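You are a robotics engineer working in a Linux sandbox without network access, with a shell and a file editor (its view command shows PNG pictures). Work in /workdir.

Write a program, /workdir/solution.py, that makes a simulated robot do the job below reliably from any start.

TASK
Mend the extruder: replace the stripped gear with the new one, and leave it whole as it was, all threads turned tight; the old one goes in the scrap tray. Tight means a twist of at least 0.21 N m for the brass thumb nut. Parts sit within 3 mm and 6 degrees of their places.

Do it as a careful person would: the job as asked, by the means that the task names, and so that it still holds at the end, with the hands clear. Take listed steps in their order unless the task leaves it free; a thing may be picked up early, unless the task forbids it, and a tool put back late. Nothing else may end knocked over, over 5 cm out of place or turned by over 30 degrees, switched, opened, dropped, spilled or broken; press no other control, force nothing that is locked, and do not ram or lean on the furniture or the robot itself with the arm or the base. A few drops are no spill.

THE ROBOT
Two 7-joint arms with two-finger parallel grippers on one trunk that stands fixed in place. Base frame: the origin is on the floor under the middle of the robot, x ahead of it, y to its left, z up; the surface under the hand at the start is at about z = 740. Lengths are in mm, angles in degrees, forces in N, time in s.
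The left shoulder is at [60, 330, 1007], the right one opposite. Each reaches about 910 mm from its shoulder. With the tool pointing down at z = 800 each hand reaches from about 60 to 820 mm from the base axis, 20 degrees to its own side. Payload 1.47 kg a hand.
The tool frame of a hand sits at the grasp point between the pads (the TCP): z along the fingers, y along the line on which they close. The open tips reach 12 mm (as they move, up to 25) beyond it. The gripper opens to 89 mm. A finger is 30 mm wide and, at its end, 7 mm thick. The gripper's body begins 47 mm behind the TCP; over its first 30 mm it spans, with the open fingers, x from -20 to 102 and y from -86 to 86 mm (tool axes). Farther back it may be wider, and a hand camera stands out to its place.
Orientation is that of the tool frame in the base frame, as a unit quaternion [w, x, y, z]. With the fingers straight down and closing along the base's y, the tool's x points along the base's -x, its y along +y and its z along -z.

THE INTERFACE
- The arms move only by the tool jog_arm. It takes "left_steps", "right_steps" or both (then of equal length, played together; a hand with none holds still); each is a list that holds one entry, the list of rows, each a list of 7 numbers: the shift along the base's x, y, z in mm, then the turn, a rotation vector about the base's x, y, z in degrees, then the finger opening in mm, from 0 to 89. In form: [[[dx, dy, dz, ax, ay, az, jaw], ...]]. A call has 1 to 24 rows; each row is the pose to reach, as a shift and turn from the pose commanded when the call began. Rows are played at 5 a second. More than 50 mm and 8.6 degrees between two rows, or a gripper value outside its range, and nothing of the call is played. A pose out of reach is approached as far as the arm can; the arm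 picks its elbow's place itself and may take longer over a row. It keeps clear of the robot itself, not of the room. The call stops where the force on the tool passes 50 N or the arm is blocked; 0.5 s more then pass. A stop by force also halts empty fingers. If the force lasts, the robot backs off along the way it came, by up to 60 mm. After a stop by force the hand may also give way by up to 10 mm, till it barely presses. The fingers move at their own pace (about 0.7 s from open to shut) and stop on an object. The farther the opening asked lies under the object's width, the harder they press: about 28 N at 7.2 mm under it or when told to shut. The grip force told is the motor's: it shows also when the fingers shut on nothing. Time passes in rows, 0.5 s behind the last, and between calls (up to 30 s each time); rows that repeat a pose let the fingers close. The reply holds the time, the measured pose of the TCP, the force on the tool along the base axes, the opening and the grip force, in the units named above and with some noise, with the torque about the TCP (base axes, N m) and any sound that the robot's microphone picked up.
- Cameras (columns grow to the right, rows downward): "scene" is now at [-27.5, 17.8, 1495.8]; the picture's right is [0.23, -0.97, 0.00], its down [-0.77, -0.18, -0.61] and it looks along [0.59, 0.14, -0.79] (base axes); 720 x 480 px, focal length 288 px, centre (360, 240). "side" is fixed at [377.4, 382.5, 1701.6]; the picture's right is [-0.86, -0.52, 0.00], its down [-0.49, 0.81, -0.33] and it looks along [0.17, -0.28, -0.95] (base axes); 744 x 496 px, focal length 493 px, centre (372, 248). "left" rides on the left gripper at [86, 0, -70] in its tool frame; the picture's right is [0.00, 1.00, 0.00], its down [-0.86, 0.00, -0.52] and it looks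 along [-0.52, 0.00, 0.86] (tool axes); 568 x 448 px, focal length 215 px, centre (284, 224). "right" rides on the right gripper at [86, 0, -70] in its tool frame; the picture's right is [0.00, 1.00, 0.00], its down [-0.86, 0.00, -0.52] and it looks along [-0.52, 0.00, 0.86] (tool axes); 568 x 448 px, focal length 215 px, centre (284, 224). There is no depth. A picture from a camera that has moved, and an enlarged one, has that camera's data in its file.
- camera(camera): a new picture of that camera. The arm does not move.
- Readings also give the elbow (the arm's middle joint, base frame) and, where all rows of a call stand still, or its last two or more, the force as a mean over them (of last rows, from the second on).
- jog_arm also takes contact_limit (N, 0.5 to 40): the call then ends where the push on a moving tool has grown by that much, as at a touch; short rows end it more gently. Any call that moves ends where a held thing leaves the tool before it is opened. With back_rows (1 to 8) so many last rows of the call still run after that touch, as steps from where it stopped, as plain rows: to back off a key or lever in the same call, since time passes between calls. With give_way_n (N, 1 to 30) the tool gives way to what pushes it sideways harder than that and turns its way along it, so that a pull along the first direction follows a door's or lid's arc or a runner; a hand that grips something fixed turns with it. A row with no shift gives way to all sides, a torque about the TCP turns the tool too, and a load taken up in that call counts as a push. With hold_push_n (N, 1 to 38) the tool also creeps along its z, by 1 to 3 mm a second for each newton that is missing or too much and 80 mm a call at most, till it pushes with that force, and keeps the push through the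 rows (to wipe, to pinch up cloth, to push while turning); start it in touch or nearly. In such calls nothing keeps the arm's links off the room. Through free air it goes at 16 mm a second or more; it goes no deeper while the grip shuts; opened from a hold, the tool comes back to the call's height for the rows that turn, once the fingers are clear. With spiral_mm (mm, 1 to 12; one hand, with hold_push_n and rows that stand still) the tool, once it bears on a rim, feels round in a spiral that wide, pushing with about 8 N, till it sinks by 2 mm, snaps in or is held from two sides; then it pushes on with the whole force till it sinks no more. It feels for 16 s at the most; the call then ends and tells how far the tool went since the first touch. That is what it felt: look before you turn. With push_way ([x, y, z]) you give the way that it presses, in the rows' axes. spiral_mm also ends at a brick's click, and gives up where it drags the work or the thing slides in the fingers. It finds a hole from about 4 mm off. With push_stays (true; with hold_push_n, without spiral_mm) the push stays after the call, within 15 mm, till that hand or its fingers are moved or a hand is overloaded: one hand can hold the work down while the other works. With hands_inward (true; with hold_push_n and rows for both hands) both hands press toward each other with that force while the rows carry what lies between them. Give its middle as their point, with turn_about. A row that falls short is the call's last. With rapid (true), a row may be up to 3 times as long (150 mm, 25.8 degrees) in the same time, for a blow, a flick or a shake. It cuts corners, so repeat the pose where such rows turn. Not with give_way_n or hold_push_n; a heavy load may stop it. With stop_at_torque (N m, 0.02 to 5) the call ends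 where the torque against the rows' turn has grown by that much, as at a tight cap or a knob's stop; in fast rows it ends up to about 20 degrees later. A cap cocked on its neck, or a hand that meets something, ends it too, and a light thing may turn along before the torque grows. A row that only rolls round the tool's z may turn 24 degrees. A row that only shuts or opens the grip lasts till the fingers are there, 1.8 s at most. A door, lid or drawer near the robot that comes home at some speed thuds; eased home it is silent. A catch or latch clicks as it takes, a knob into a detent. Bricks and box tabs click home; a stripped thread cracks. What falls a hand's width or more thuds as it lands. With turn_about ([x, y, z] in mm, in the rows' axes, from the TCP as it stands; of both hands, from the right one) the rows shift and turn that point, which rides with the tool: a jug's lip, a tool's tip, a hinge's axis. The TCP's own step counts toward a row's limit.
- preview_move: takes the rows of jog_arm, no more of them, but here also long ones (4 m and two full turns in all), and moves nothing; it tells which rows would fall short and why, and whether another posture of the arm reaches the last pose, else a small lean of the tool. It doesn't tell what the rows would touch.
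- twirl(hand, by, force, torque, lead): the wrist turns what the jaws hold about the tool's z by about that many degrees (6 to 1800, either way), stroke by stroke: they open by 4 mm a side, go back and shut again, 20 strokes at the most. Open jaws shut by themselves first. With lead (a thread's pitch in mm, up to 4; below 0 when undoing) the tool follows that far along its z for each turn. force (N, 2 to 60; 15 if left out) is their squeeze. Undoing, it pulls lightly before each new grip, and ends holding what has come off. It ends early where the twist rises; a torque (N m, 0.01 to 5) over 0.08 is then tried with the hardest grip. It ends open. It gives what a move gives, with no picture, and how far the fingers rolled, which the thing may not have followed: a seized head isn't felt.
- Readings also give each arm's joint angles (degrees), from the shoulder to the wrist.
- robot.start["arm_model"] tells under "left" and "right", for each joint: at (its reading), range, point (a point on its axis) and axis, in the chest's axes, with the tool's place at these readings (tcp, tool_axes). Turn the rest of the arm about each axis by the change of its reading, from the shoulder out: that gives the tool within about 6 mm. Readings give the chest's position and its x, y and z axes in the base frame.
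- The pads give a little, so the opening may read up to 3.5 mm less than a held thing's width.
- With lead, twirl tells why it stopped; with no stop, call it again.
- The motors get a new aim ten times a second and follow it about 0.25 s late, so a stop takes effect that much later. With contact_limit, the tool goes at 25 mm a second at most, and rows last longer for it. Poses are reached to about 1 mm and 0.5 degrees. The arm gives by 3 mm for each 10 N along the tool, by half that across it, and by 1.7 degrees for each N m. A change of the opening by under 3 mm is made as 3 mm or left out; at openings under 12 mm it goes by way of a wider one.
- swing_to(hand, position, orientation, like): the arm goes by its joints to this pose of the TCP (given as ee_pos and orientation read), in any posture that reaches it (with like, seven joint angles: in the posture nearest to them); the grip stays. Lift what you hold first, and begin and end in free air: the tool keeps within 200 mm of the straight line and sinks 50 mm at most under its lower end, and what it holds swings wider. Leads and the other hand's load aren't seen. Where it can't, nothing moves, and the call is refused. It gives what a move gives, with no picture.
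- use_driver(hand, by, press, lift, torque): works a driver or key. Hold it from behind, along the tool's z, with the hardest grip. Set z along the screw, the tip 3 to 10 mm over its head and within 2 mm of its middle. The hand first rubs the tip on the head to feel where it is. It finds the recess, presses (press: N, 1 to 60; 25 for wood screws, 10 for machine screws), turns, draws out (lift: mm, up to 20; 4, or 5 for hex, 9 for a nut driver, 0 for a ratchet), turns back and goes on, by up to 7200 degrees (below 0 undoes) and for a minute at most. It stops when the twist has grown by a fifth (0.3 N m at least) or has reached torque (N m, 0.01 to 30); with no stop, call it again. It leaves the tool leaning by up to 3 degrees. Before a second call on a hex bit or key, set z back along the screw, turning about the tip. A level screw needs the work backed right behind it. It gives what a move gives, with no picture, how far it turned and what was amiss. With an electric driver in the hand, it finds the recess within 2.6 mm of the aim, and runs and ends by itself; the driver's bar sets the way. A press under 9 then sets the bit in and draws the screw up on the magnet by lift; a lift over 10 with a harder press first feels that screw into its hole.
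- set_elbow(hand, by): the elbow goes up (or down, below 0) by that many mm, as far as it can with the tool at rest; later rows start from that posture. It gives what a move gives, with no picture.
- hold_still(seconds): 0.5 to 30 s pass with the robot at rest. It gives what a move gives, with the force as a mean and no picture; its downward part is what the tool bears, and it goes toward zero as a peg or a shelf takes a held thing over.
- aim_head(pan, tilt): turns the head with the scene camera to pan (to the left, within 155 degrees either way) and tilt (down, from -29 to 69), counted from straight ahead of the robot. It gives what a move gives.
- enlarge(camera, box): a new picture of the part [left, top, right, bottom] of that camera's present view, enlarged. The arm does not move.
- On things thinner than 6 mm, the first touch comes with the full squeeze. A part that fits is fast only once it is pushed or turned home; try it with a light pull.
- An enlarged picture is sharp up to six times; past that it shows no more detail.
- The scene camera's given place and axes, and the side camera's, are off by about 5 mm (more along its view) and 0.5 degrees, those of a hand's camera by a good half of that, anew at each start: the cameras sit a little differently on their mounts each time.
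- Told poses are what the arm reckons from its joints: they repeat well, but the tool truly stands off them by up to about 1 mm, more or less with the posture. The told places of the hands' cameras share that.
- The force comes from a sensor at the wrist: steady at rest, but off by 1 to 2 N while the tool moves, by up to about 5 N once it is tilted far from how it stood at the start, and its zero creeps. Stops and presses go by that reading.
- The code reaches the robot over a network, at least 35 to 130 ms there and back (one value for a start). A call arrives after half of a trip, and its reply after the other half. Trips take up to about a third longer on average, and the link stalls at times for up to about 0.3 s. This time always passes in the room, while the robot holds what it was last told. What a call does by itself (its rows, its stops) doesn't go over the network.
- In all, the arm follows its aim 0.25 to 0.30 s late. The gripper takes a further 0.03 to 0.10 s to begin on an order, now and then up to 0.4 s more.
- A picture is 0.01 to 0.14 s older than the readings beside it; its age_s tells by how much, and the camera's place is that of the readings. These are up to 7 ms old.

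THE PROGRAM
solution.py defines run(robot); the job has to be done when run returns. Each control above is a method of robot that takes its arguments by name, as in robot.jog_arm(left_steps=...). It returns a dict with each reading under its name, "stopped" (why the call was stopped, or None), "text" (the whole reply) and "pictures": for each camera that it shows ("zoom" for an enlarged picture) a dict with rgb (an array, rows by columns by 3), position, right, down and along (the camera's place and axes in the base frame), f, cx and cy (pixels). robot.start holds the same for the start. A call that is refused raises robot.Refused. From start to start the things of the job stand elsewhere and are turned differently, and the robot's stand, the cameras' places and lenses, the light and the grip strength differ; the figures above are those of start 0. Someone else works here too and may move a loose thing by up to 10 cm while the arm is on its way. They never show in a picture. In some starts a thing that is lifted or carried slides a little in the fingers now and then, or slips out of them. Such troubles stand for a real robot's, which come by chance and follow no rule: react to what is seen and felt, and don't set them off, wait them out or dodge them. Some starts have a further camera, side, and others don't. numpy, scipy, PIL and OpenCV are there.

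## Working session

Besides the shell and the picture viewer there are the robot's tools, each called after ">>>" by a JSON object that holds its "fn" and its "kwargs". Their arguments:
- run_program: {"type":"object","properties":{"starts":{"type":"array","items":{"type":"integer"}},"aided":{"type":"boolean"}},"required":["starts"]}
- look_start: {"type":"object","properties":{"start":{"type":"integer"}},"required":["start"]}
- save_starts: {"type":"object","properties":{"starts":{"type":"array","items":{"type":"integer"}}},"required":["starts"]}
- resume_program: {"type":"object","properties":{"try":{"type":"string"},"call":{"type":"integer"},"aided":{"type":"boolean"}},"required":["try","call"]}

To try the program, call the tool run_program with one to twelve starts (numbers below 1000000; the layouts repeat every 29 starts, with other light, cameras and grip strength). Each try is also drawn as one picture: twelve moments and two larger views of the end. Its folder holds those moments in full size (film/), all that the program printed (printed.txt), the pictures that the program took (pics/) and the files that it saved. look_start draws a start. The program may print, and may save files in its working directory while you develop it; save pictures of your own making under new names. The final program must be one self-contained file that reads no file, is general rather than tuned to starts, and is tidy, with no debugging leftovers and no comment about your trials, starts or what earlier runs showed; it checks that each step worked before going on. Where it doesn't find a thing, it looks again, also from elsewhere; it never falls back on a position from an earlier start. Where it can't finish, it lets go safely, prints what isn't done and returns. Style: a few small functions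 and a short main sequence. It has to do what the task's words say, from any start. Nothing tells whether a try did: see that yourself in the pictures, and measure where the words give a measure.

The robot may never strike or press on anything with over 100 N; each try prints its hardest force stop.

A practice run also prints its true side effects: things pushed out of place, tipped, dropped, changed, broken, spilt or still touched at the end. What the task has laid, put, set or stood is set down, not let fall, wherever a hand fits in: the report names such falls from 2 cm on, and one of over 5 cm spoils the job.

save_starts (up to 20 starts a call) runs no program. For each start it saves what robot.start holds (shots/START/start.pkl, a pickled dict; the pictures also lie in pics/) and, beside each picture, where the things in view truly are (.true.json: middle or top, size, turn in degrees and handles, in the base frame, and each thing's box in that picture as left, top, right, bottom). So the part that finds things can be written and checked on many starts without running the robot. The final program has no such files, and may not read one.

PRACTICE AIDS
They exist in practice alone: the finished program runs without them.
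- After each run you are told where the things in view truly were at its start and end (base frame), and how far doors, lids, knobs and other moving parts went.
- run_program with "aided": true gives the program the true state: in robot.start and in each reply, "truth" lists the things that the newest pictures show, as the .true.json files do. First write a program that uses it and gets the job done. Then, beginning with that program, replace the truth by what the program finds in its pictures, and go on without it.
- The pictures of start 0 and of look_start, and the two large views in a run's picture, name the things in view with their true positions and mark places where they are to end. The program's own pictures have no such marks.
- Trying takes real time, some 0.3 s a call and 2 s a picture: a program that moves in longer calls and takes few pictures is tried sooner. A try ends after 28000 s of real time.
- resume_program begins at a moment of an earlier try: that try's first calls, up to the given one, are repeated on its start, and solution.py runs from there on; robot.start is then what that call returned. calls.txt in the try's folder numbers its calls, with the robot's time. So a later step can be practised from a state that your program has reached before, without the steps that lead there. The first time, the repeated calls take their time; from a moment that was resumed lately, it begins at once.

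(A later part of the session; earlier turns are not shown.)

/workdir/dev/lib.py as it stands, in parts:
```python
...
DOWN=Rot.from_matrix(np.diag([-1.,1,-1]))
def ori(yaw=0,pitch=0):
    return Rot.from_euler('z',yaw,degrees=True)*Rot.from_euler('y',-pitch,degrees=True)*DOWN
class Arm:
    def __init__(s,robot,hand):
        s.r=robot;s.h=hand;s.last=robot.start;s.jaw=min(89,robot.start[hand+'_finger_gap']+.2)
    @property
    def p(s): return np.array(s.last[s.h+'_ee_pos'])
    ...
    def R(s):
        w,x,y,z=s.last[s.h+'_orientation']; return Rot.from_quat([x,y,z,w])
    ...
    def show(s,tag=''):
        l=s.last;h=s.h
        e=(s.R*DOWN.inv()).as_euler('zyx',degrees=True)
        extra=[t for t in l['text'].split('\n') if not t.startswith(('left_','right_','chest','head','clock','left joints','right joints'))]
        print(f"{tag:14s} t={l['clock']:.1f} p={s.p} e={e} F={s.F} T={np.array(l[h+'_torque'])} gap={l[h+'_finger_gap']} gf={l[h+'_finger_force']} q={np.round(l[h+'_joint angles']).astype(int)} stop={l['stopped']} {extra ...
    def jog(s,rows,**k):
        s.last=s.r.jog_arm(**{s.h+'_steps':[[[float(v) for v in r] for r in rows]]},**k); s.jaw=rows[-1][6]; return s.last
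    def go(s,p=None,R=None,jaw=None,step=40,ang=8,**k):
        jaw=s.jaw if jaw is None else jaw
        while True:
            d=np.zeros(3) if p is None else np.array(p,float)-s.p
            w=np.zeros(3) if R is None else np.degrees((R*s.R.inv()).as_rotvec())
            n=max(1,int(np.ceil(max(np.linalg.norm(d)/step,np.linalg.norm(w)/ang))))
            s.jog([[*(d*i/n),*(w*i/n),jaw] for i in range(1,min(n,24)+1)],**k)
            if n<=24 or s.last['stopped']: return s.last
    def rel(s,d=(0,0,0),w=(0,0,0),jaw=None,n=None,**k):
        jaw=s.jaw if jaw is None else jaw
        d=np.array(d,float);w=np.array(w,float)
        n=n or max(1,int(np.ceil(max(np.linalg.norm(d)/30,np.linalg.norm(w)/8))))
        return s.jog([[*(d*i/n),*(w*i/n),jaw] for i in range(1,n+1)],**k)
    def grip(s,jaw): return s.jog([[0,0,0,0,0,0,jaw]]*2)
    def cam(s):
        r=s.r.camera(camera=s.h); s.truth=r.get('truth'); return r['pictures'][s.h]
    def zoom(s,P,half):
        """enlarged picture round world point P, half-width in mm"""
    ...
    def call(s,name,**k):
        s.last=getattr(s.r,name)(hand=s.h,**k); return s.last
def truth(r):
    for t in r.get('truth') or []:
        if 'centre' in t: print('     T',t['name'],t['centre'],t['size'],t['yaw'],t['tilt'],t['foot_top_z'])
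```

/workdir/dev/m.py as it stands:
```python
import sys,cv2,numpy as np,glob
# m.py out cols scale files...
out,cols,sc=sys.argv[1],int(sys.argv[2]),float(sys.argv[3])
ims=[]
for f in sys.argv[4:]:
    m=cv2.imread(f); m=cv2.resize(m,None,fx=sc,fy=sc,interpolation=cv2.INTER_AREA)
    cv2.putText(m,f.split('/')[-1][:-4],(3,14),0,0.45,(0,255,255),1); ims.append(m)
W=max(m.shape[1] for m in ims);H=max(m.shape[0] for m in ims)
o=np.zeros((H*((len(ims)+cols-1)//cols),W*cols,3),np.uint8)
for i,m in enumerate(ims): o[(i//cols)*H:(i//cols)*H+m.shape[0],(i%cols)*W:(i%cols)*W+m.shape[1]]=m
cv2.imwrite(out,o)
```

```bash
cd /workdir; ls runs/005_start0/pics/*.png; P=runs/005_start0/pics; python3 dev/m.py mine/z.png 3 1 $P/004_right.png $P/005_zoom.png $P/006_zoom.png $P/007_zoom.png $P/008_zoom.png $P/011_right.png $P/012_zoom.png $P/013_zoom.png $P/015_zoom.png
```

```text
runs/005_start0/pics/000_left.png
runs/005_start0/pics/000_right.png
runs/005_start0/pics/000_scene.png
runs/005_start0/pics/000_side.png
runs/005_start0/pics/002_zoom.png
runs/005_start0/pics/004_right.png
runs/005_start0/pics/005_zoom.png
runs/005_start0/pics/006_zoom.png
runs/005_start0/pics/007_zoom.png
runs/005_start0/pics/008_zoom.png
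runs/005_start0/pics/012_right.png
runs/005_start0/pics/013_zoom.png
runs/005_start0/pics/014_zoom.png
runs/005_start0/pics/015_zoom.png
runs/005_start0/pics/016_zoom.png[ WARN:0@0.053] global loadsave.cpp:275 findDecoder imread_('runs/005_start0/pics/011_right.png'): can't open/read file: check file path/integrity
Traceback (most recent call last):
  File "/workdir/dev/m.py", line 6, in <module>
    m=cv2.imread(f); m=cv2.resize(m,None,fx=sc,fy=sc,interpolation=cv2.INTER_AREA)
                       ~~~~~~~~~~^^^^^^^^^^^^^^^^^^^^^^^^^^^^^^^^^^^^^^^^^^^^^^^^^
cv2.error: OpenCV(4.12.0) /io/opencv/modules/imgproc/src/resize.cpp:4208: error: (-215:Assertion failed) !ssize.empty() in function 'resize'
```

View /workdir/mine/z.png

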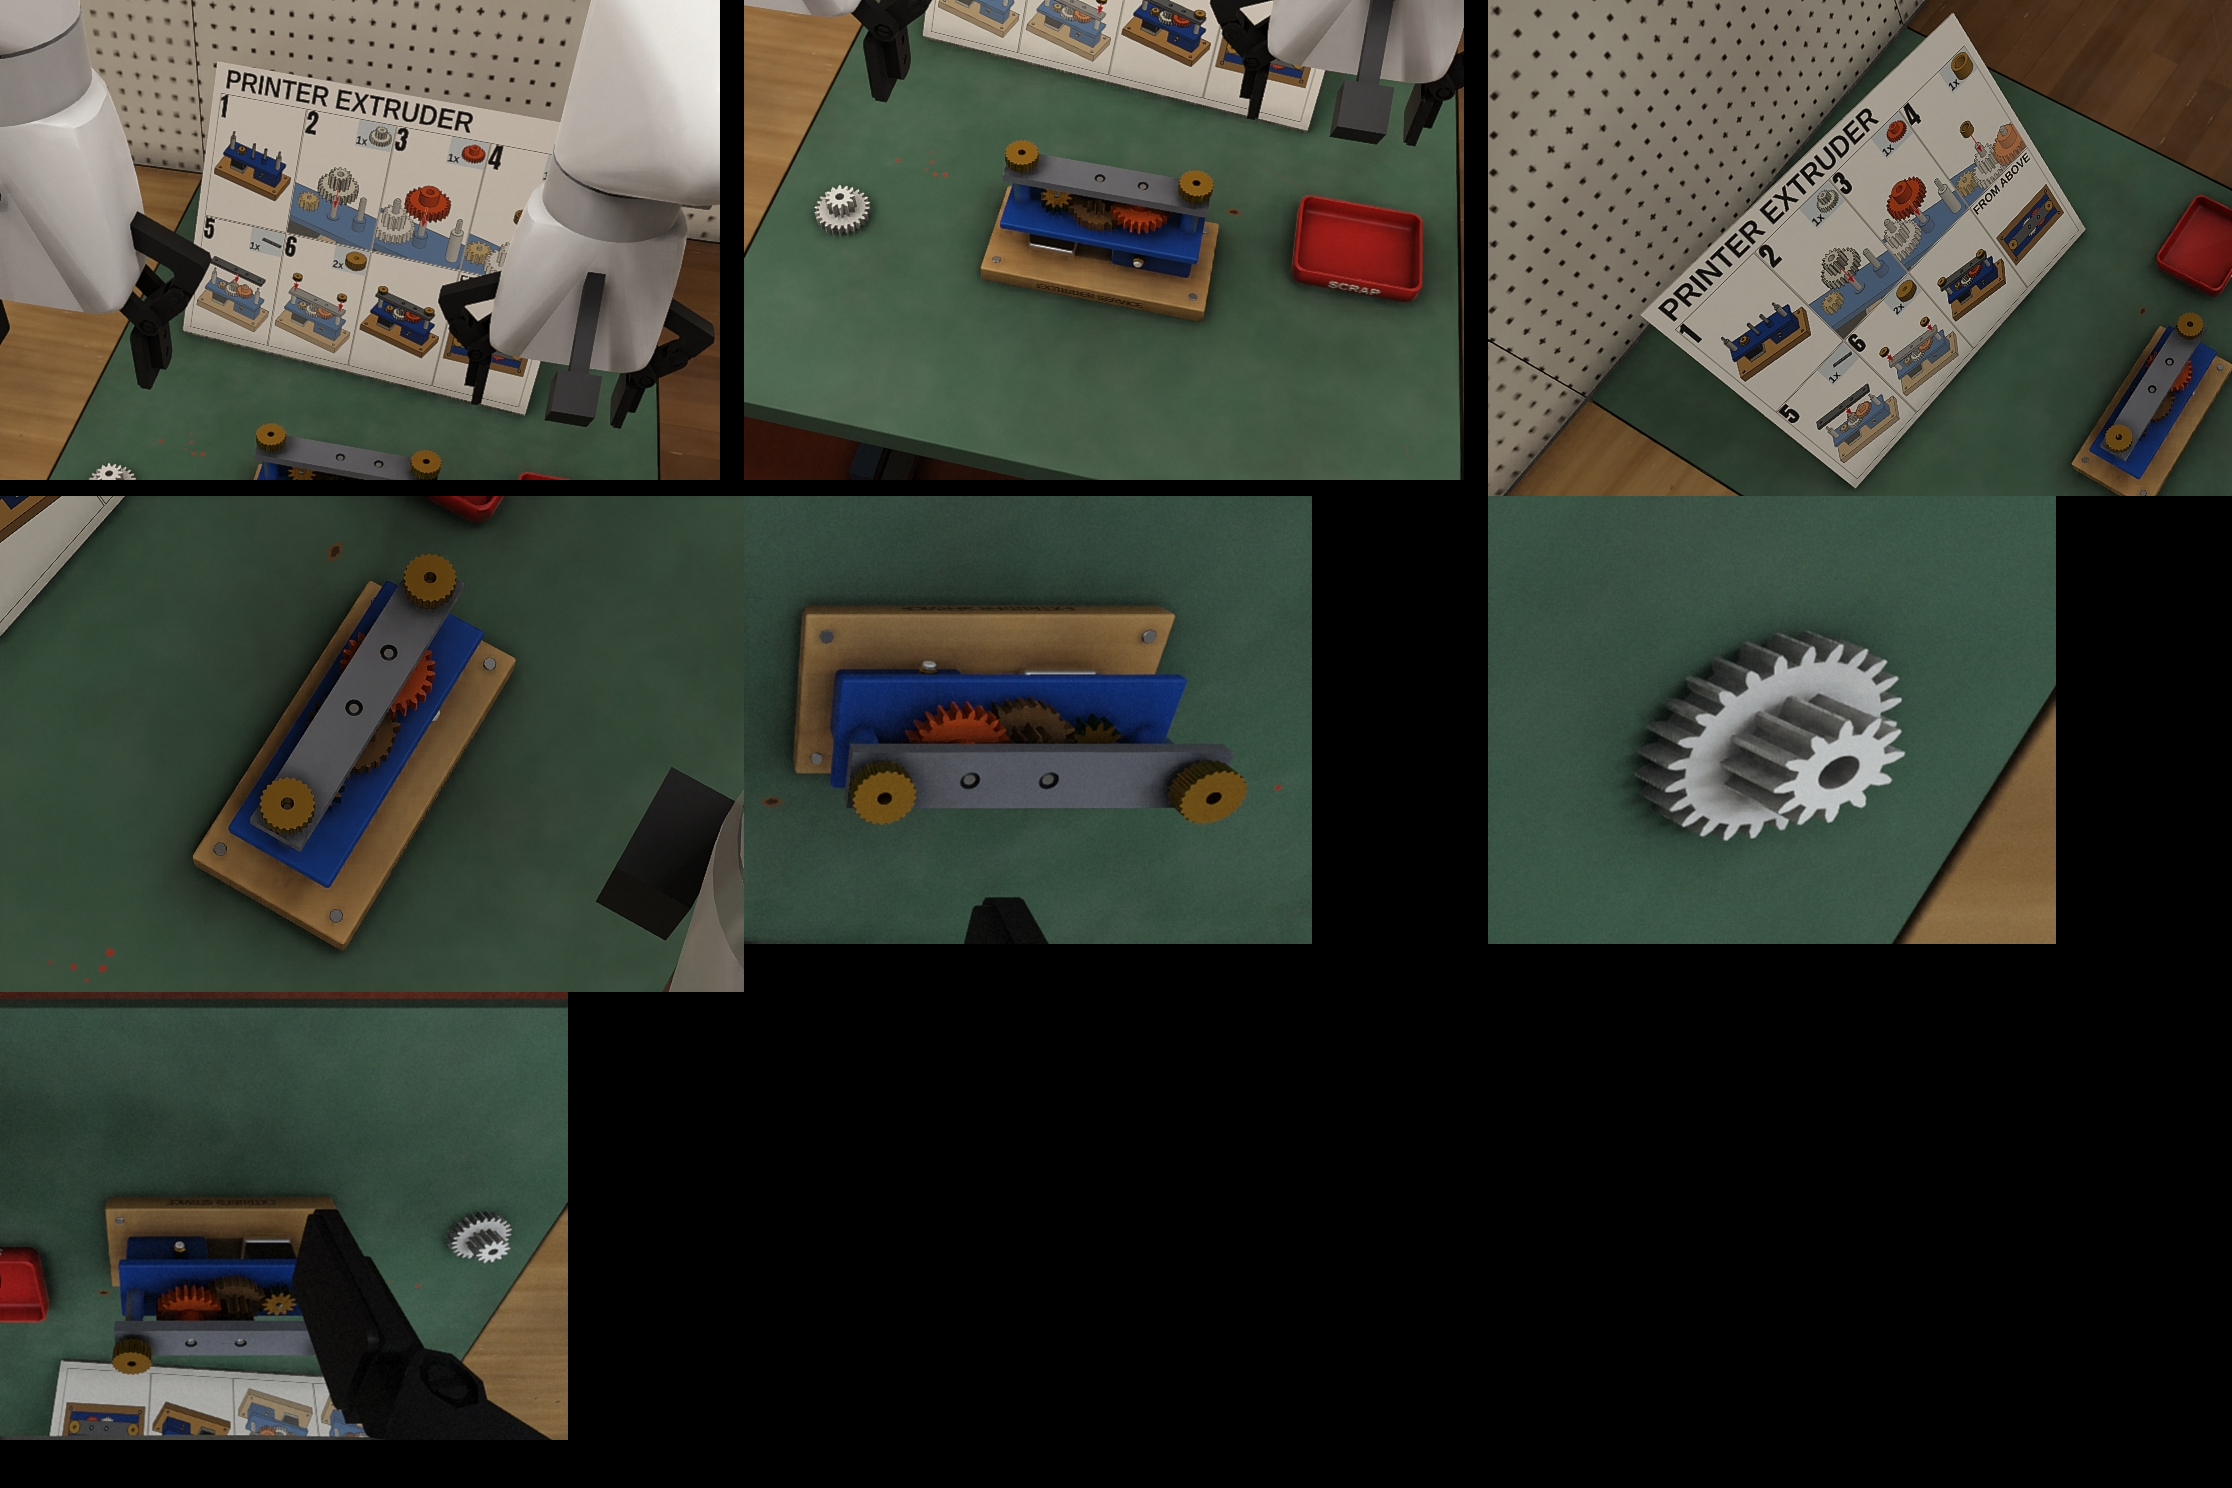

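```bash
cd /workdir; P=runs/005_start0/pics; python3 dev/m.py mine/z1.png 3 1 $P/004_right.png $P/005_zoom.png $P/006_zoom.png $P/012_right.png $P/013_zoom.png $P/014_zoom.png && python3 -c "
import cv2; m=cv2.imread('mine/z1.png'); cv2.imwrite('mine/z1.png',m[::-1,::-1])"
```

```text
(no output)
```

View /workdir/mine/z1.png

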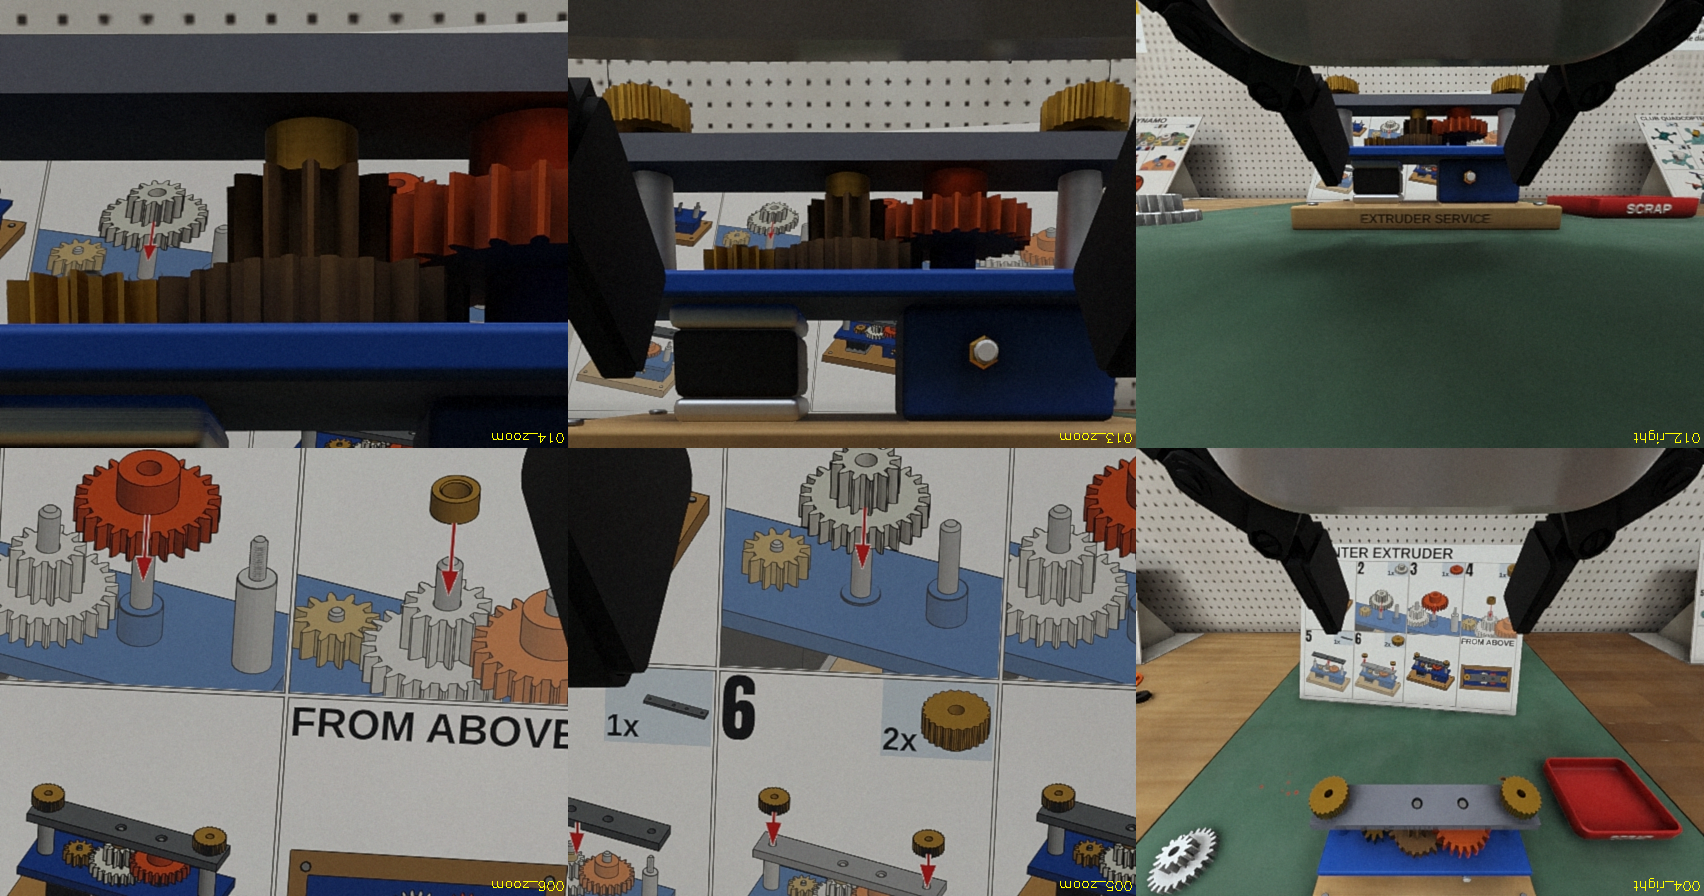

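```bash
cd /workdir; cat > dev/e2.py <<'E'
def run(robot):
    a=Arm(robot,'right'); l=Arm(robot,'left')
    l.go([250,380,1148])
    a.last=l.last
    a.go([400,-60,800],ori(0))
    for j in (89,60,45,30,15,0):
        a.go([400,-60,772],ori(0),jaw=j); a.grip(j); a.show('above')
        a.rel([0,0,-24],n=24,contact_limit=3); a.show('touch %d'%j)
    a.go([400,-60,920],jaw=45)
    a.go([533,17,920],ori(0)); a.go([533,17,900],ori(0)); a.show('over'); a.zoom([533,17,860],40)
    a.go([533,17,875],ori(0),jaw=40); a.show('at'); a.zoom([533,17,860],40)
    a.call('twirl',by=-360,force=30,lead=-1.0); a.show('twirl'); a.zoom([533,17,860],40); truth({'truth':a.truth})
    print(a.last['text'])
E
cat dev/lib.py dev/e2.py > solution.py
```

```text
(no output)
```

>>> {"fn": "run_program", "kwargs": {"starts": [0], "aided": true}}

```text
start 0: the program ran to its end; ended at 73 s after 28 calls; force stops 0; side effects: none; picture: runs/006_start0/film.png
truly, at the start (base frame, mm): new gear middle [526.0, 336.0, 753.0], turned -160.0 degrees; large drive gear middle [533.0, 60.0, 828.0], turned -90.0 degrees; gear bridge middle [533.0, 90.0, 844.0], turned -90.0 degrees; brass thumb nut middle [533.0, 163.0, 855.0], turned -90.0 degrees; brass thumb nut middle [533.0, 17.0, 855.0], turned -90.0 degrees; stripped gear middle [533.0, 96.0, 818.0], turned -90.0 degrees; scrap tray top [588.0, -135.0, 744.0], turned -90.0 degrees; scrap tray middle [588.0, -135.0, 751.0], turned -90.0 degrees
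truly, at the end (base frame, mm): new gear middle [526.0, 336.0, 753.0], turned -160.0 degrees; large drive gear middle [533.0, 60.0, 828.0], turned -90.0 degrees; gear bridge middle [533.0, 90.0, 844.0], turned -90.0 degrees; brass thumb nut middle [533.0, 163.0, 855.0], turned -90.0 degrees; brass thumb nut middle [533.0, 17.0, 856.0], turned -90.0 degrees; stripped gear middle [533.0, 96.0, 818.0], turned -90.0 degrees; scrap tray top [588.0, -135.0, 744.0], turned -90.0 degrees; scrap tray middle [588.0, -135.0, 751.0], turned -90.0 degrees; extruder leaflet middle [852.0, 117.0, 873.0], turned -96.0 degrees
=[ 0.1 -0.1  0.2] T=[ 0.01  0.02 -0.01] gap=0.0 gf=19.9 q=[  30   15    9  137   -5   28 -138] stop=stopped in row 10 (right hand): the force on the tool changed by as much as was asked; the commanded pose now lies on the row's line, as far along as the tool got ["stopped in row 10 (right hand): the force on the tool changed by as much as was asked; the commanded pose now lies on the row's line, as far along as the tool got"]
over           t=37.7 p=[531.4  17.2 900. ] e=[ 0.11 -0.11  0.  ] F=[ 0.1  0.  -0.1] T=[0.01 0.01 0.  ] gap=45.1 gf=0.0 q=[  28   26   10   94   -5   60 -140] stop=None []
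at             t=39.1 p=[533.5  16.8 874.7] e=[ 0.11 -0.11  0.  ] F=[0.2 0.1 0. ] T=[0.   0.02 0.  ] gap=40.0 gf=0.0 q=[  28   28   10   96   -6   57 -140] stop=None []
twirl          t=72.9 p=[533.3  16.5 875.9] e=[ 0.    0.11 -0.23] F=[ 0.3  0.  -0.6] T=[0.   0.04 0.  ] gap=41.6 gf=0.1 q=[  18   29   22   95  -13   58 -136] stop=None ['fingers rolled: -360.0', 'strokes: 3']
     T new gear [526.0, 336.0, 753.0] [51.0, 51.0, 26.0] -160.0 0 [740.0, 766.0]
     T large drive gear [533.0, 60.0, 828.0] [51.0, 51.0, 22.0] -90.0 0 [817.0, 839.0]
     T gear bridge [533.0, 90.0, 844.0] [172.0, 30.0, 8.0] -90.0 0 [840.0, 848.0]
     T brass thumb nut [533.0, 163.0, 855.0] [28.0, 28.0, 15.0] -90.0 0 [848.0, 863.0]
     T brass thumb nut [533.0, 17.0, 856.0] [28.0, 28.0, 15.0] -90.0 0 [849.0, 864.0]
     T stripped gear [533.0, 96.0, 818.0] [51.0, 51.0, 26.0] -90.0 0 [805.0, 831.0]
     T scrap tray [588.0, -135.0, 751.0] [110.0, 90.0, 22.0] -90.0 0 [740.0, 762.0]
     T extruder leaflet [852.0, 117.0, 873.0] [420.0, 193.0, 265.0] -96.0 0 [740.0, 1005.0]
clock: 72.9
left_ee_pos: [250.5, 378.9, 1147.6]
left_orientation: [0.001, 0.0, 1.0, 0.0]
left_ft_force: [0.0, 0.3, -0.1]
left_mean force: [0.02, 0.12, -0.06]
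left_torque: [-0.06, -0.01, 0.01]
left_finger_gap: 88.8
left_finger_force: 0.0
left_joint angles: [53.5, -63.7, -23.8, 123.4, -23.8, 116.0, -148.5]
left_elbow: [-66.0, 537.0, 1180.0]
right_ee_pos: [533.3, 16.5, 875.9]
right_orientation: [-0.001, 0.0, 1.0, -0.002]
right_ft_force: [0.3, 0.0, -0.6]
right_mean force: [0.25, 0.01, -0.32]
right_torque: [0.0, 0.04, 0.0]
right_finger_gap: 41.6
right_finger_force: 0.1
right_joint angles: [17.8, 29.2, 22.4, 95.0, -12.8, 58.5, -135.6]
right_elbow: [230.1, -254.1, 1239.1]
chest position: [0.2, 0.0, 1006.8]
chest axes: [[1.0, 0.0, 0.0], [0.0, 1.0, 0.0], [0.0, 0.0, 1.0]]
head pan, tilt: [13.4, 52.6]
fingers rolled: -360.0
strokes: 3
```

```bash
cd /workdir; grep -E "^(above|touch)" runs/006_start0/printed.txt | cut -c1-150; cat runs/006_start0/calls.txt | tail -12;  P=runs/006_start0/pics; python3 dev/m.py mine/z1.png 3 0.8 $P/*zoom.png
```

```text
above          t=6.1 p=[401.2 -60.  772.9] e=[-0.11  0.   -0.  ] F=[0.2 0.  0. ] T=[0.   0.03 0.  ] gap=88.8 gf=0.0 q=[  30   14    8  136   -4   30 -
touch 89       t=11.2 p=[401.4 -59.3 752.4] e=[-0.11  0.   -0.  ] F=[0.2 0.1 0.6] T=[-0.01  0.02 -0.01] gap=88.8 gf=0.1 q=[  31   18    7  136   -5   
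above          t=13.5 p=[399.6 -60.  771.4] e=[ 0.34  0.   -0.  ] F=[-0.1 -0.3 -0.3] T=[ 0.05 -0.02 -0.01] gap=60.5 gf=0.0 q=[  30   14    8  136   -4
touch 60       t=16.7 p=[399.2 -60.3 761. ] e=[ 0.34  0.   -0.  ] F=[-0.3  0.1  0.4] T=[-0.02 -0.04  0.  ] gap=60.5 gf=0.0 q=[  30   16    8  137   -5
above          t=18.4 p=[400.6 -60.  771.8] e=[-0.11  0.   -0.  ] F=[-0.1  0.1  0. ] T=[-0.01 -0.02 -0.02] gap=45.1 gf=0.1 q=[  30   14    8  136   -4
touch 45       t=21.1 p=[400.8 -59.6 763.7] e=[-0.11  0.   -0.  ] F=[ 0.1  0.  -0.3] T=[0.   0.02 0.  ] gap=45.1 gf=0.0 q=[  30   16    8  136   -4   
above          t=22.8 p=[399.2 -60.  771.5] e=[-0.11  0.   -0.  ] F=[0.  0.1 0. ] T=[-0.02 -0.01 -0.01] gap=30.5 gf=0.1 q=[  30   14    8  136   -4   
touch 30       t=25.1 p=[400.  -59.9 765.1] e=[-0.11  0.11  0.  ] F=[-0.2  0.  -0.1] T=[ 0.   -0.04 -0.01] gap=30.5 gf=0.0 q=[  30   15    8  136   -4
above          t=26.9 p=[399.8 -60.4 771.4] e=[-0.11  0.11  0.  ] F=[0.4 0.2 0. ] T=[-0.03  0.05 -0.02] gap=15.1 gf=0.0 q=[  30   14    9  136   -4   
touch 15       t=29.1 p=[400.  -60.3 765.5] e=[-0.11  0.   -0.  ] F=[0.2 0.4 0.2] T=[-0.06  0.01  0.01] gap=15.1 gf=0.0 q=[  30   15    8  136   -5   
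above          t=31.4 p=[399.8 -60.1 771.8] e=[ 0.11 -0.23  0.11] F=[ 0.1  0.3 -0.2] T=[-0.04  0.02  0.  ] gap=0.0 gf=20.7 q=[  29   14    9  137   -4
touch 0        t=33.9 p=[399.8 -59.9 764.5] e=[ 0.11 -0.23  0.11] F=[ 0.1 -0.1  0.2] T=[ 0.01  0.02 -0.01] gap=0.0 gf=19.9 q=[  30   15    9  137   -5
17 29.1 s jog_arm
18 30.4 s jog_arm
19 31.4 s jog_arm
20 33.9 s jog_arm
21 35.4 s jog_arm
22 36.8 s jog_arm
23 37.7 s jog_arm
24 37.8 s enlarge
25 39.1 s jog_arm
26 39.1 s enlarge
27 72.9 s twirl
28 72.9 s enlarge
```

View /workdir/mine/z1.png

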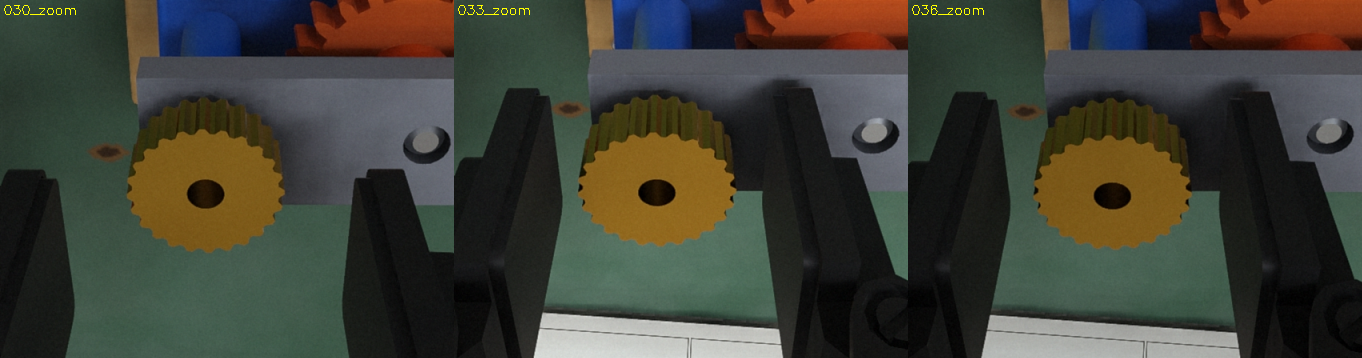

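```bash
cd /workdir; python3 - <<'E'
s=open('dev/lib.py').read()
s=s.replace("""stop={l['stopped']} {extra}")""","""stop={(l['stopped'] or '')[:70]} {[e[:200] for e in extra if not e.startswith('stopped in')]}")""")
s=s.replace("q={np.round(l[h+'_joint angles']).astype(int)} ","q7={l[h+'_joint angles'][6]} ")
open('dev/lib.py','w').write(s)
E
cat > dev/e3.py <<'E'
def run(robot):
    a=Arm(robot,'right')
    for k in range(4):
        a.call('twirl',by=-1800,force=30,lead=-1.0); a.show('twirl'); a.zoom([533,17,860],40); truth({'truth':[t for t in a.truth if 'nut' in t['name']]})
        if a.last['right_finger_force']>5: break
    a.jaw=20
    a.rel([0,0,20]); a.show('up'); a.zoom([533,17,860],40);truth({'truth':[t for t in a.truth if 'nut' in t['name']]})
E
cat dev/lib.py dev/e3.py > solution.py
```

```text
(no output)
```

>>> {"fn": "resume_program", "kwargs": {"try": "006_start0", "call": 27, "aided": true}}

```text
start 0: the program ran to its end; ended at 228 s after 8 calls; force stops 0; side effects: ext nut1 is still touched; picture: runs/007_start0/film.png
truly, at the start (base frame, mm): new gear middle [526.0, 336.0, 753.0], turned -160.0 degrees; large drive gear middle [533.0, 60.0, 828.0], turned -90.0 degrees; gear bridge middle [533.0, 90.0, 844.0], turned -90.0 degrees; brass thumb nut middle [533.0, 163.0, 855.0], turned -90.0 degrees; brass thumb nut middle [533.0, 17.0, 855.0], turned -90.0 degrees; stripped gear middle [533.0, 96.0, 818.0], turned -90.0 degrees; scrap tray top [588.0, -135.0, 744.0], turned -90.0 degrees; scrap tray middle [588.0, -135.0, 751.0], turned -90.0 degrees
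truly, at the end (base frame, mm): new gear middle [526.0, 336.0, 753.0], turned -160.0 degrees; large drive gear middle [533.0, 60.0, 828.0], turned -90.0 degrees; gear bridge middle [533.0, 90.0, 844.0], turned -90.0 degrees; brass thumb nut middle [533.0, 163.0, 855.0], turned -90.0 degrees; brass thumb nut middle [533.0, 17.0, 887.0], turned -50.0 degrees; stripped gear middle [533.0, 96.0, 818.0], turned -90.0 degrees; scrap tray top [588.0, -135.0, 744.0], turned -90.0 degrees; scrap tray middle [588.0, -135.0, 751.0], turned -90.0 degrees; extruder leaflet middle [852.0, 117.0, 873.0], turned -96.0 degrees
twirl          t=147.8 p=[533.6  16.5 878.5] e=[39.99 -0.5   0.3 ] F=[ 0.2 -0.2  0. ] T=[ 0.03  0.03 -0.01] gap=41.6 gf=0.0 q7=-168.3 stop= ['fingers rolled: -940.0', 'strokes: 6']
     T brass thumb nut [533.0, 163.0, 855.0] [28.0, 28.0, 15.0] -90.0 0 [848.0, 863.0]
     T brass thumb nut [533.0, 17.0, 859.0] [28.0, 28.0, 15.0] 130.0 0 [852.0, 867.0]
twirl          t=210.1 p=[533.3  16.  880.3] e=[40.6   0.13  0.68] F=[ 0.6  0.1 -0.3] T=[-0.01  0.08 -0.01] gap=41.6 gf=0.0 q7=-168.5 stop= ['fingers rolled: -720.0', 'strokes: 5']
     T brass thumb nut [533.0, 163.0, 855.0] [28.0, 28.0, 15.0] -90.0 0 [848.0, 863.0]
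     T brass thumb nut [533.0, 17.0, 861.0] [28.0, 28.0, 15.0] 130.0 0 [854.0, 869.0]
twirl          t=227.4 p=[534.   17.1 885.7] e=[40.6   0.39  0.71] F=[ 0.1  0.1 -1. ] T=[-0.01  0.   -0.01] gap=28.1 gf=28.4 q7=-168.6 stop=it has come off its thread and is still held ['fingers rolled: -180.0', 'strokes: 2', 'stopped: it has come off its thread and is still held']
     T brass thumb nut [533.0, 163.0, 855.0] [28.0, 28.0, 15.0] -90.0 0 [848.0, 863.0]
     T brass thumb nut [533.0, 18.0, 867.0] [28.0, 28.0, 15.0] -50.0 1 [859.0, 875.0]
up             t=228.2 p=[533.2  16.1 905. ] e=[40.6   0.49  0.67] F=[ 0.   0.  -1.3] T=[-0.01  0.   -0.01] gap=28.1 gf=27.4 q7=-169.4 stop= []
     T brass thumb nut [533.0, 163.0, 855.0] [28.0, 28.0, 15.0] -90.0 0 [848.0, 863.0]
     T brass thumb nut [533.0, 17.0, 886.0] [28.0, 28.0, 15.0] -50.0 1 [879.0, 894.0]
```

```bash
cd /workdir; cat > dev/e4.py <<'E'
def run(robot):
    a=Arm(robot,'right')
    c=a.p.copy()
    def mv(d,n=1,hold=0,**k):
        nonlocal c
        d=np.array(d,float)
        a.jog([[*(d*i/n),0,0,0,a.jaw] for i in range(1,n+1)]+[[*d,0,0,0,a.jaw]]*hold,**k); c=c+d
        print(d,n,hold,'err',a.p-c,'e',(a.R*DOWN.inv()).as_euler('zyx',degrees=True),'t',a.last['clock'])
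    mv([70,30,-120],4)
    for i in range(3): mv([0,0,0],1)
    a.last=robot.hold_still(seconds=2); print(a.p-c)
    for i in range(6): mv([0.3,0,0])
    for i in range(6): mv([-0.3,0,0])
    for i in range(4): mv([0,0.3,0])
    for i in range(4): mv([0,-0.3,0])
    for i in range(4): mv([0,0,-5],2)
    for i in range(3): mv([0,0,5],2)
    mv([0,0,-20],10); mv([0,0,20],10); mv([0,0,-20],1,3); mv([0,0,20],1,3)
    mv([40,0,0],2);mv([-40,0,0],2);mv([0,40,0],2);mv([0,-40,0],2)
    mv([40,0,0],10,3);mv([-40,0,0],10,3);mv([0,40,0],10,3);mv([0,-40,0],10,3)
    mv([0,0,-20],10,contact_limit=5); mv([0,0,20],10,contact_limit=5)
E
cat dev/lib.py dev/e4.py > solution.py
```

```text
(no output)
```

>>> {"fn": "run_program", "kwargs": {"starts": [0]}}

```text
start 0: the program ran to its end; ended at 60 s after 46 calls; force stops 0; side effects: none; picture: runs/008_start0/film.png
truly, at the start (base frame, mm): new gear middle [526.0, 336.0, 753.0], turned -160.0 degrees; large drive gear middle [533.0, 60.0, 828.0], turned -90.0 degrees; gear bridge middle [533.0, 90.0, 844.0], turned -90.0 degrees; brass thumb nut middle [533.0, 163.0, 855.0], turned -90.0 degrees; brass thumb nut middle [533.0, 17.0, 855.0], turned -90.0 degrees; stripped gear middle [533.0, 96.0, 818.0], turned -90.0 degrees; scrap tray top [588.0, -135.0, 744.0], turned -90.0 degrees; scrap tray middle [588.0, -135.0, 751.0], turned -90.0 degrees
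truly, at the end (base frame, mm): new gear middle [526.0, 336.0, 753.0], turned -160.0 degrees; large drive gear middle [533.0, 60.0, 828.0], turned -90.0 degrees; gear bridge middle [533.0, 90.0, 844.0], turned -90.0 degrees; brass thumb nut middle [533.0, 163.0, 855.0], turned -90.0 degrees; brass thumb nut middle [533.0, 17.0, 855.0], turned -90.0 degrees; stripped gear middle [533.0, 96.0, 818.0], turned -90.0 degrees; scrap tray top [588.0, -135.0, 744.0], turned -90.0 degrees; scrap tray middle [588.0, -135.0, 751.0], turned -90.0 degrees; extruder leaflet middle [852.0, 117.0, 873.0], turned -96.0 degrees
  ] t 11.7
[0.3 0.  0. ] 1 0 err [-0.6  0.  -0.4] e [-0.11  0.   -0.  ] t 12.4
[-0.3  0.   0. ] 1 0 err [-0.3  0.  -0.4] e [-0.11  0.   -0.  ] t 13.2
[-0.3  0.   0. ] 1 0 err [ 0.   0.  -0.4] e [-0.11  0.   -0.  ] t 14.0
[-0.3  0.   0. ] 1 0 err [ 0.3  0.  -0.4] e [-0.11  0.   -0.  ] t 14.8
[-0.3  0.   0. ] 1 0 err [ 0.6  0.  -0.4] e [-0.11  0.   -0.  ] t 15.5
[-0.3  0.   0. ] 1 0 err [-0.1 -0.3 -0.1] e [-0.11  0.   -0.  ] t 16.3
[-0.3  0.   0. ] 1 0 err [ 0.3 -0.3 -0.2] e [-0.11  0.   -0.  ] t 17.1
[0.  0.3 0. ] 1 0 err [ 0.2 -0.6 -0.2] e [-0.11  0.   -0.  ] t 17.8
[0.  0.3 0. ] 1 0 err [ 0.1  0.2 -0.1] e [-0.11  0.   -0.  ] t 18.6
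[0.  0.3 0. ] 1 0 err [ 0.1 -0.3 -0.1] e [-0.11  0.   -0.  ] t 19.4
[0.  0.3 0. ] 1 0 err [ 0.1 -0.6 -0.1] e [-0.11  0.   -0.  ] t 20.1
[ 0.  -0.3  0. ] 1 0 err [ 0.1 -0.3 -0.1] e [-0.11  0.   -0.  ] t 20.9
[ 0.  -0.3  0. ] 1 0 err [ 0.1  0.  -0.1] e [-0.11  0.   -0.  ] t 21.7
[ 0.  -0.3  0. ] 1 0 err [ 0.1  0.3 -0.1] e [-0.11  0.   -0.  ] t 22.5
[ 0.  -0.3  0. ] 1 0 err [ 0.2 -0.3 -0.6] e [-0.11  0.   -0.  ] t 23.2
[ 0.  0. -5.] 2 0 err [ 0.  -0.4  0.1] e [-0.11  0.   -0.  ] t 24.2
[ 0.  0. -5.] 2 0 err [ 0.4 -0.1  0.2] e [-0.11  0.   -0.  ] t 25.2
[ 0.  0. -5.] 2 0 err [ 0.5 -0.3  0.2] e [-0.11  0.   -0.  ] t 26.1
[ 0.  0. -5.] 2 0 err [-0.3 -0.3 -0.1] e [-0.11  0.   -0.  ] t 27.1
[0. 0. 5.] 2 0 err [ 0.2 -0.1  0.1] e [-0.11  0.   -0.  ] t 28.1
[0. 0. 5.] 2 0 err [ 0.2 -0.2  0.3] e [-0.11  0.   -0.  ] t 29.1
[0. 0. 5.] 2 0 err [-0.1 -0.4 -0. ] e [-0.11  0.   -0.  ] t 30.0
[  0.   0. -20.] 10 0 err [ 0.4 -0.4  0.1] e [-0.11  0.   -0.  ] t 32.6
[ 0.  0. 20.] 10 0 err [0.1 0.1 0.6] e [-0.11  0.   -0.  ] t 35.2
[  0.   0. -20.] 1 3 err [ 0.  -0.3  0.1] e [-0.11  0.   -0.  ] t 36.5
[ 0.  0. 20.] 1 3 err [ 0.3 -0.1 -0.3] e [-0.11  0.   -0.  ] t 37.9
[40.  0.  0.] 2 0 err [ 0.2 -0.3  0.4] e [-0.11  0.11  0.  ] t 38.9
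[-40.   0.   0.] 2 0 err [-0.2  0.3  0.1] e [-0.11 -0.11 -0.  ] t 39.8
[ 0. 40.  0.] 2 0 err [-0.3  0.3  0.2] e [-0.11  0.   -0.  ] t 41.0
[  0. -40.   0.] 2 0 err [-0.2  0.2  0.4] e [-0.11 -0.    0.11] t 41.9
[40.  0.  0.] 10 3 err [0.3 0.1 0.1] e [-0.11  0.   -0.  ] t 45.1
[-40.   0.   0.] 10 3 err [0.2 0.  0.5] e [-0.11  0.   -0.  ] t 48.3
[ 0. 40.  0.] 10 3 err [ 0.2  0.1 -0. ] e [-0.11  0.   -0.  ] t 51.4
[  0. -40.   0.] 10 3 err [ 0.2  0.1 -0.1] e [-0.11  0.   -0.  ] t 54.6
[  0.   0. -20.] 10 0 err [-0.1  0.4 -0. ] e [-0.11  0.   -0.  ] t 57.2
[ 0.  0. 20.] 10 0 err [-0.3  0.1  0.1] e [-0.11  0.   -0.  ] t 59.7
```

```bash
cd /workdir; cat runs/007_start0/calls.txt | tail -9; python3 - <<'E'
s=open('dev/lib.py').read()
s=s.replace("s.jaw=min(89,robot.start[hand+'_finger_gap']+.2)","s.jaw=min(89,robot.start[hand+'_finger_gap']+.2) if robot.start[hand+'_finger_force']<5 else 0; s.sync()\n    def sync(s): s.cp=s.p; s.cR=s.R")
s=s.replace("s.jaw=rows[-1][6]; return s.last","s.jaw=rows[-1][6]\n        if s.last['stopped'] or 'hold_push_n' in k or 'give_way_n' in k: s.sync()\n        else: s.cp=s.cp+np.array(rows[-1][:3],float); s.cR=Rot.from_rotvec(np.array(rows[-1][3:6],float),degrees=True)*s.cR\n        return s.last")
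s=s.replace("np.array(p,float)-s.p","np.array(p,float)-s.cp").replace("(R*s.R.inv()).as_rotvec()","(R*s.cR.inv()).as_rotvec()")
s=s.replace("hand=s.h,**k); return s.last","hand=s.h,**k); s.sync(); return s.last")
s+='''
def tr(a,*names): truth({'truth':[t for t in a.truth if any(n in t['name'] for n in names)]})
def find(a,name,near):
    L=[t for t in a.truth if name in t['name'] and 'centre' in t]
    return min(L,key=lambda t:np.linalg.norm(np.array(t['centre'][:2])-near[:2]))
def setdown(a,xy,z,open_,yaw=0,top=905):
    a.go([*a.cp[:2],top]); a.go([*xy,top],ori(yaw)); a.go([*xy,z+8]); a.rel([0,0,-14],n=14,contact_limit=3); a.show('down')
    a.grip(open_); a.rel([0,0,25]); a.zoom([*xy,750],45); a.go([*xy,top])
'''
open('dev/lib.py','w').write(s)
E
cat > dev/e5.py <<'E'
def run(robot):
    a=Arm(robot,'right'); a.jaw=20
    a.go([533,17,905],ori(0)); a.zoom([533,17,870],35)
    setdown(a,[420,-20],767,42); tr(a,'nut')
    a.go([533,163,905],ori(0)); a.go([533,163,875]); a.show('at')
    for k in range(5):
        a.call('twirl',by=-1800,force=30,lead=-1.0); a.show('twirl')
        if a.last['right_finger_force']>5: break
    a.jaw=20
    a.rel([0,0,20]); a.go([533,163,905],ori(0))
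    setdown(a,[420,40],767,42); tr(a,'nut')
    a.go([533,90,905],ori(0),jaw=50); a.cam(); a.zoom([533,17,850],25)
    a.go([533,90,905],ori(-90)); a.show('over bridge'); a.cam()
    a.go([533,90,862]); a.grip(20); a.show('grip'); a.cam()
    a.rel([0,0,5],n=3); a.show('lift'); a.rel([0,0,20],n=6); a.show('lift'); a.cam(); tr(a,'bridge')
    setdown(a,[350,90],766,50,-90); tr(a,'bridge')
    a.go([533,96,905],ori(0),jaw=26); a.cam(); a.zoom([533,96,835],40)
    a.go([533,96,858]); a.grip(5); a.show('grip'); a.zoom([533,96,835],25)
    a.rel([0,0,5],n=3); a.show('lift'); a.rel([0,0,20],n=6); a.show('lift'); a.zoom([533,96,855],25); tr(a,'bush')
    setdown(a,[420,100],766,26); tr(a,'bush')
    a.go([533,59.5,905],ori(0),jaw=33); a.zoom([533,59.5,835],40)
    a.go([533,59.5,856]); a.grip(10); a.show('grip'); a.zoom([533,59.5,835],35)
    a.rel([0,0,5],n=3); a.show('lift'); a.rel([0,0,30],n=8); a.show('lift'); a.zoom([533,59.5,865],35); tr(a,'drive')
    setdown(a,[420,170],779,35); tr(a,'drive')
    a.go([533,96,905],ori(0),jaw=38); a.zoom([533,96,825],40)
    a.go([533,96,843]); a.grip(15); a.show('grip'); a.zoom([533,96,825],35)
    a.rel([0,0,5],n=3); a.show('lift'); a.rel([0,0,45],n=10); a.show('lift'); a.zoom([533,96,865],35); tr(a,'stripped')
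    setdown(a,[588,-135],782,38); tr(a,'stripped')
    a.go([533,96,905],ori(0),jaw=89); a.cam(); a.zoom([533,96,825],50)
E
cat dev/lib.py dev/e5.py > solution.py
```

```text
27 72.9 s twirl
28 147.8 s twirl
29 147.8 s enlarge
30 210.1 s twirl
31 210.1 s enlarge
32 227.4 s twirl
33 227.4 s enlarge
34 228.2 s jog_arm
35 228.3 s enlarge
```

>>> {"fn": "resume_program", "kwargs": {"try": "007_start0", "call": 34, "aided": true}}

```text
start 0: the program ran to its end; ended at 600 s after 97 calls; force stops 0; side effects: none; picture: runs/009_start0/film.png
truly, at the start (base frame, mm): new gear middle [526.0, 336.0, 753.0], turned -160.0 degrees; large drive gear middle [533.0, 60.0, 828.0], turned -90.0 degrees; gear bridge middle [533.0, 90.0, 844.0], turned -90.0 degrees; brass thumb nut middle [533.0, 163.0, 855.0], turned -90.0 degrees; brass thumb nut middle [533.0, 17.0, 855.0], turned -90.0 degrees; stripped gear middle [533.0, 96.0, 818.0], turned -90.0 degrees; scrap tray top [588.0, -135.0, 744.0], turned -90.0 degrees; scrap tray middle [588.0, -135.0, 751.0], turned -90.0 degrees
truly, at the end (base frame, mm): new gear middle [526.0, 336.0, 753.0], turned -160.0 degrees; idler bushing middle [420.0, 101.0, 744.0], turned -90.0 degrees; large drive gear middle [420.0, 170.0, 751.0], turned -90.0 degrees; gear bridge middle [349.0, 90.0, 744.0], turned -91.0 degrees; brass thumb nut middle [421.0, 40.0, 747.0], turned 148.0 degrees; brass thumb nut middle [420.0, -19.0, 747.0], turned -90.0 degrees; stripped gear middle [589.0, -134.0, 757.0], turned -90.0 degrees; scrap tray top [588.0, -135.0, 744.0], turned -90.0 degrees; scrap tray middle [588.0, -135.0, 751.0], turned -90.0 degrees; extruder leaflet middle [852.0, 117.0, 873.0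], turned -96.0 degrees
 744.0] [172.0, 30.0, 8.0] -91.0 0 [740.0, 748.0]
grip           t=551.2 p=[532.7  96.  858.1] e=[ 0.    0.23 -0.  ] F=[-0.2 -1.3 -0.3] T=[-0.03  0.02 -0.02] gap=14.9 gf=25.6 q7=-125.6 stop= []
lift           t=552.4 p=[532.7  95.8 862.8] e=[ 0.    0.23 -0.  ] F=[ 0.  -0.7 -0.7] T=[ 0.   -0.01 -0.01] gap=14.9 gf=26.3 q7=-125.7 stop= []
lift           t=554.2 p=[532.8  96.1 883. ] e=[ 0.    0.23 -0.  ] F=[ 0.4  0.2 -0.6] T=[-0.03  0.06 -0.01] gap=14.9 gf=25.5 q7=-126.1 stop= []
     T idler bushing [533.0, 97.0, 861.0] [15.0, 15.0, 8.0] -89.0 0 [857.0, 865.0]
down           t=560.3 p=[420.1 100.7 766.5] e=[ 0.    0.23 -0.  ] F=[0.1 0.6 0. ] T=[-0.08 -0.01 -0.01] gap=14.9 gf=25.8 q7=-112.6 stop=stopped in row 10 (right hand): the force on the tool changed by as mu []
     T idler bushing [420.0, 101.0, 744.0] [15.0, 15.0, 8.0] -90.0 0 [740.0, 748.0]
grip           t=567.5 p=[532.6  59.1 855.8] e=[ 0.23 -0.11  0.11] F=[ 0.4  0.  -0.3] T=[ 0.01 -0.02 -0.02] gap=21.9 gf=27.9 q7=-127.4 stop= []
lift           t=568.7 p=[532.5  59.2 861.2] e=[ 0.23 -0.11  0.11] F=[ 0.1  0.1 -0.7] T=[-0.02  0.01 -0.02] gap=21.9 gf=28.0 q7=-127.6 stop= []
lift           t=570.9 p=[532.6  58.9 891.2] e=[ 0.23 -0.11  0.23] F=[ 0.1  0.5 -0.7] T=[-0.06  0.   -0.02] gap=21.9 gf=27.8 q7=-128.4 stop= []
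     T large drive gear [533.0, 60.0, 864.0] [51.0, 51.0, 22.0] -90.0 0 [852.0, 875.0]
down           t=577.4 p=[420.  169.7 778.7] e=[ 0.23 -0.11  0.11] F=[-0.1  0.   0.1] T=[-0.03  0.01 -0.02] gap=21.9 gf=27.7 q7=-109.5 stop=stopped in row 11 (right hand): the force on the tool changed by as mu []
     T large drive gear [420.0, 170.0, 751.0] [51.0, 51.0, 22.0] -90.0 0 [740.0, 762.0]
grip           t=584.1 p=[532.2  95.8 843.1] e=[ 0.11 -0.11  0.11] F=[ 0.1  0.2 -0.4] T=[-0.04 -0.01  0.  ] gap=27.5 gf=27.7 q7=-124.6 stop= []
lift           t=585.3 p=[532.5  95.7 848.1] e=[ 0.23 -0.11  0.11] F=[ 0.2  0.  -0.9] T=[-0.04  0.07 -0.01] gap=27.5 gf=27.9 q7=-124.7 stop= []
lift           t=587.9 p=[532.5  95.9 893.5] e=[ 0.11 -0.11  0.23] F=[ 0.1  0.1 -1. ] T=[-0.01  0.01 -0.02] gap=27.5 gf=27.6 q7=-125.8 stop= []
     T stripped gear [533.0, 97.0, 869.0] [51.0, 51.0, 26.0] -90.0 0 [856.0, 882.0]
down           t=594.8 p=[ 588.1 -135.   781.6] e=[ 0.11 -0.11  0.11] F=[ 0.  -0.2  0. ] T=[ 0.01 -0.04 -0.01] gap=27.5 gf=27.6 q7=-144.8 stop=stopped in row 12 (right hand): the force on the tool changed by as mu []
     T stripped gear [589.0, -134.0, 757.0] [51.0, 51.0, 26.0] -90.0 0 [744.0, 770.0]
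```

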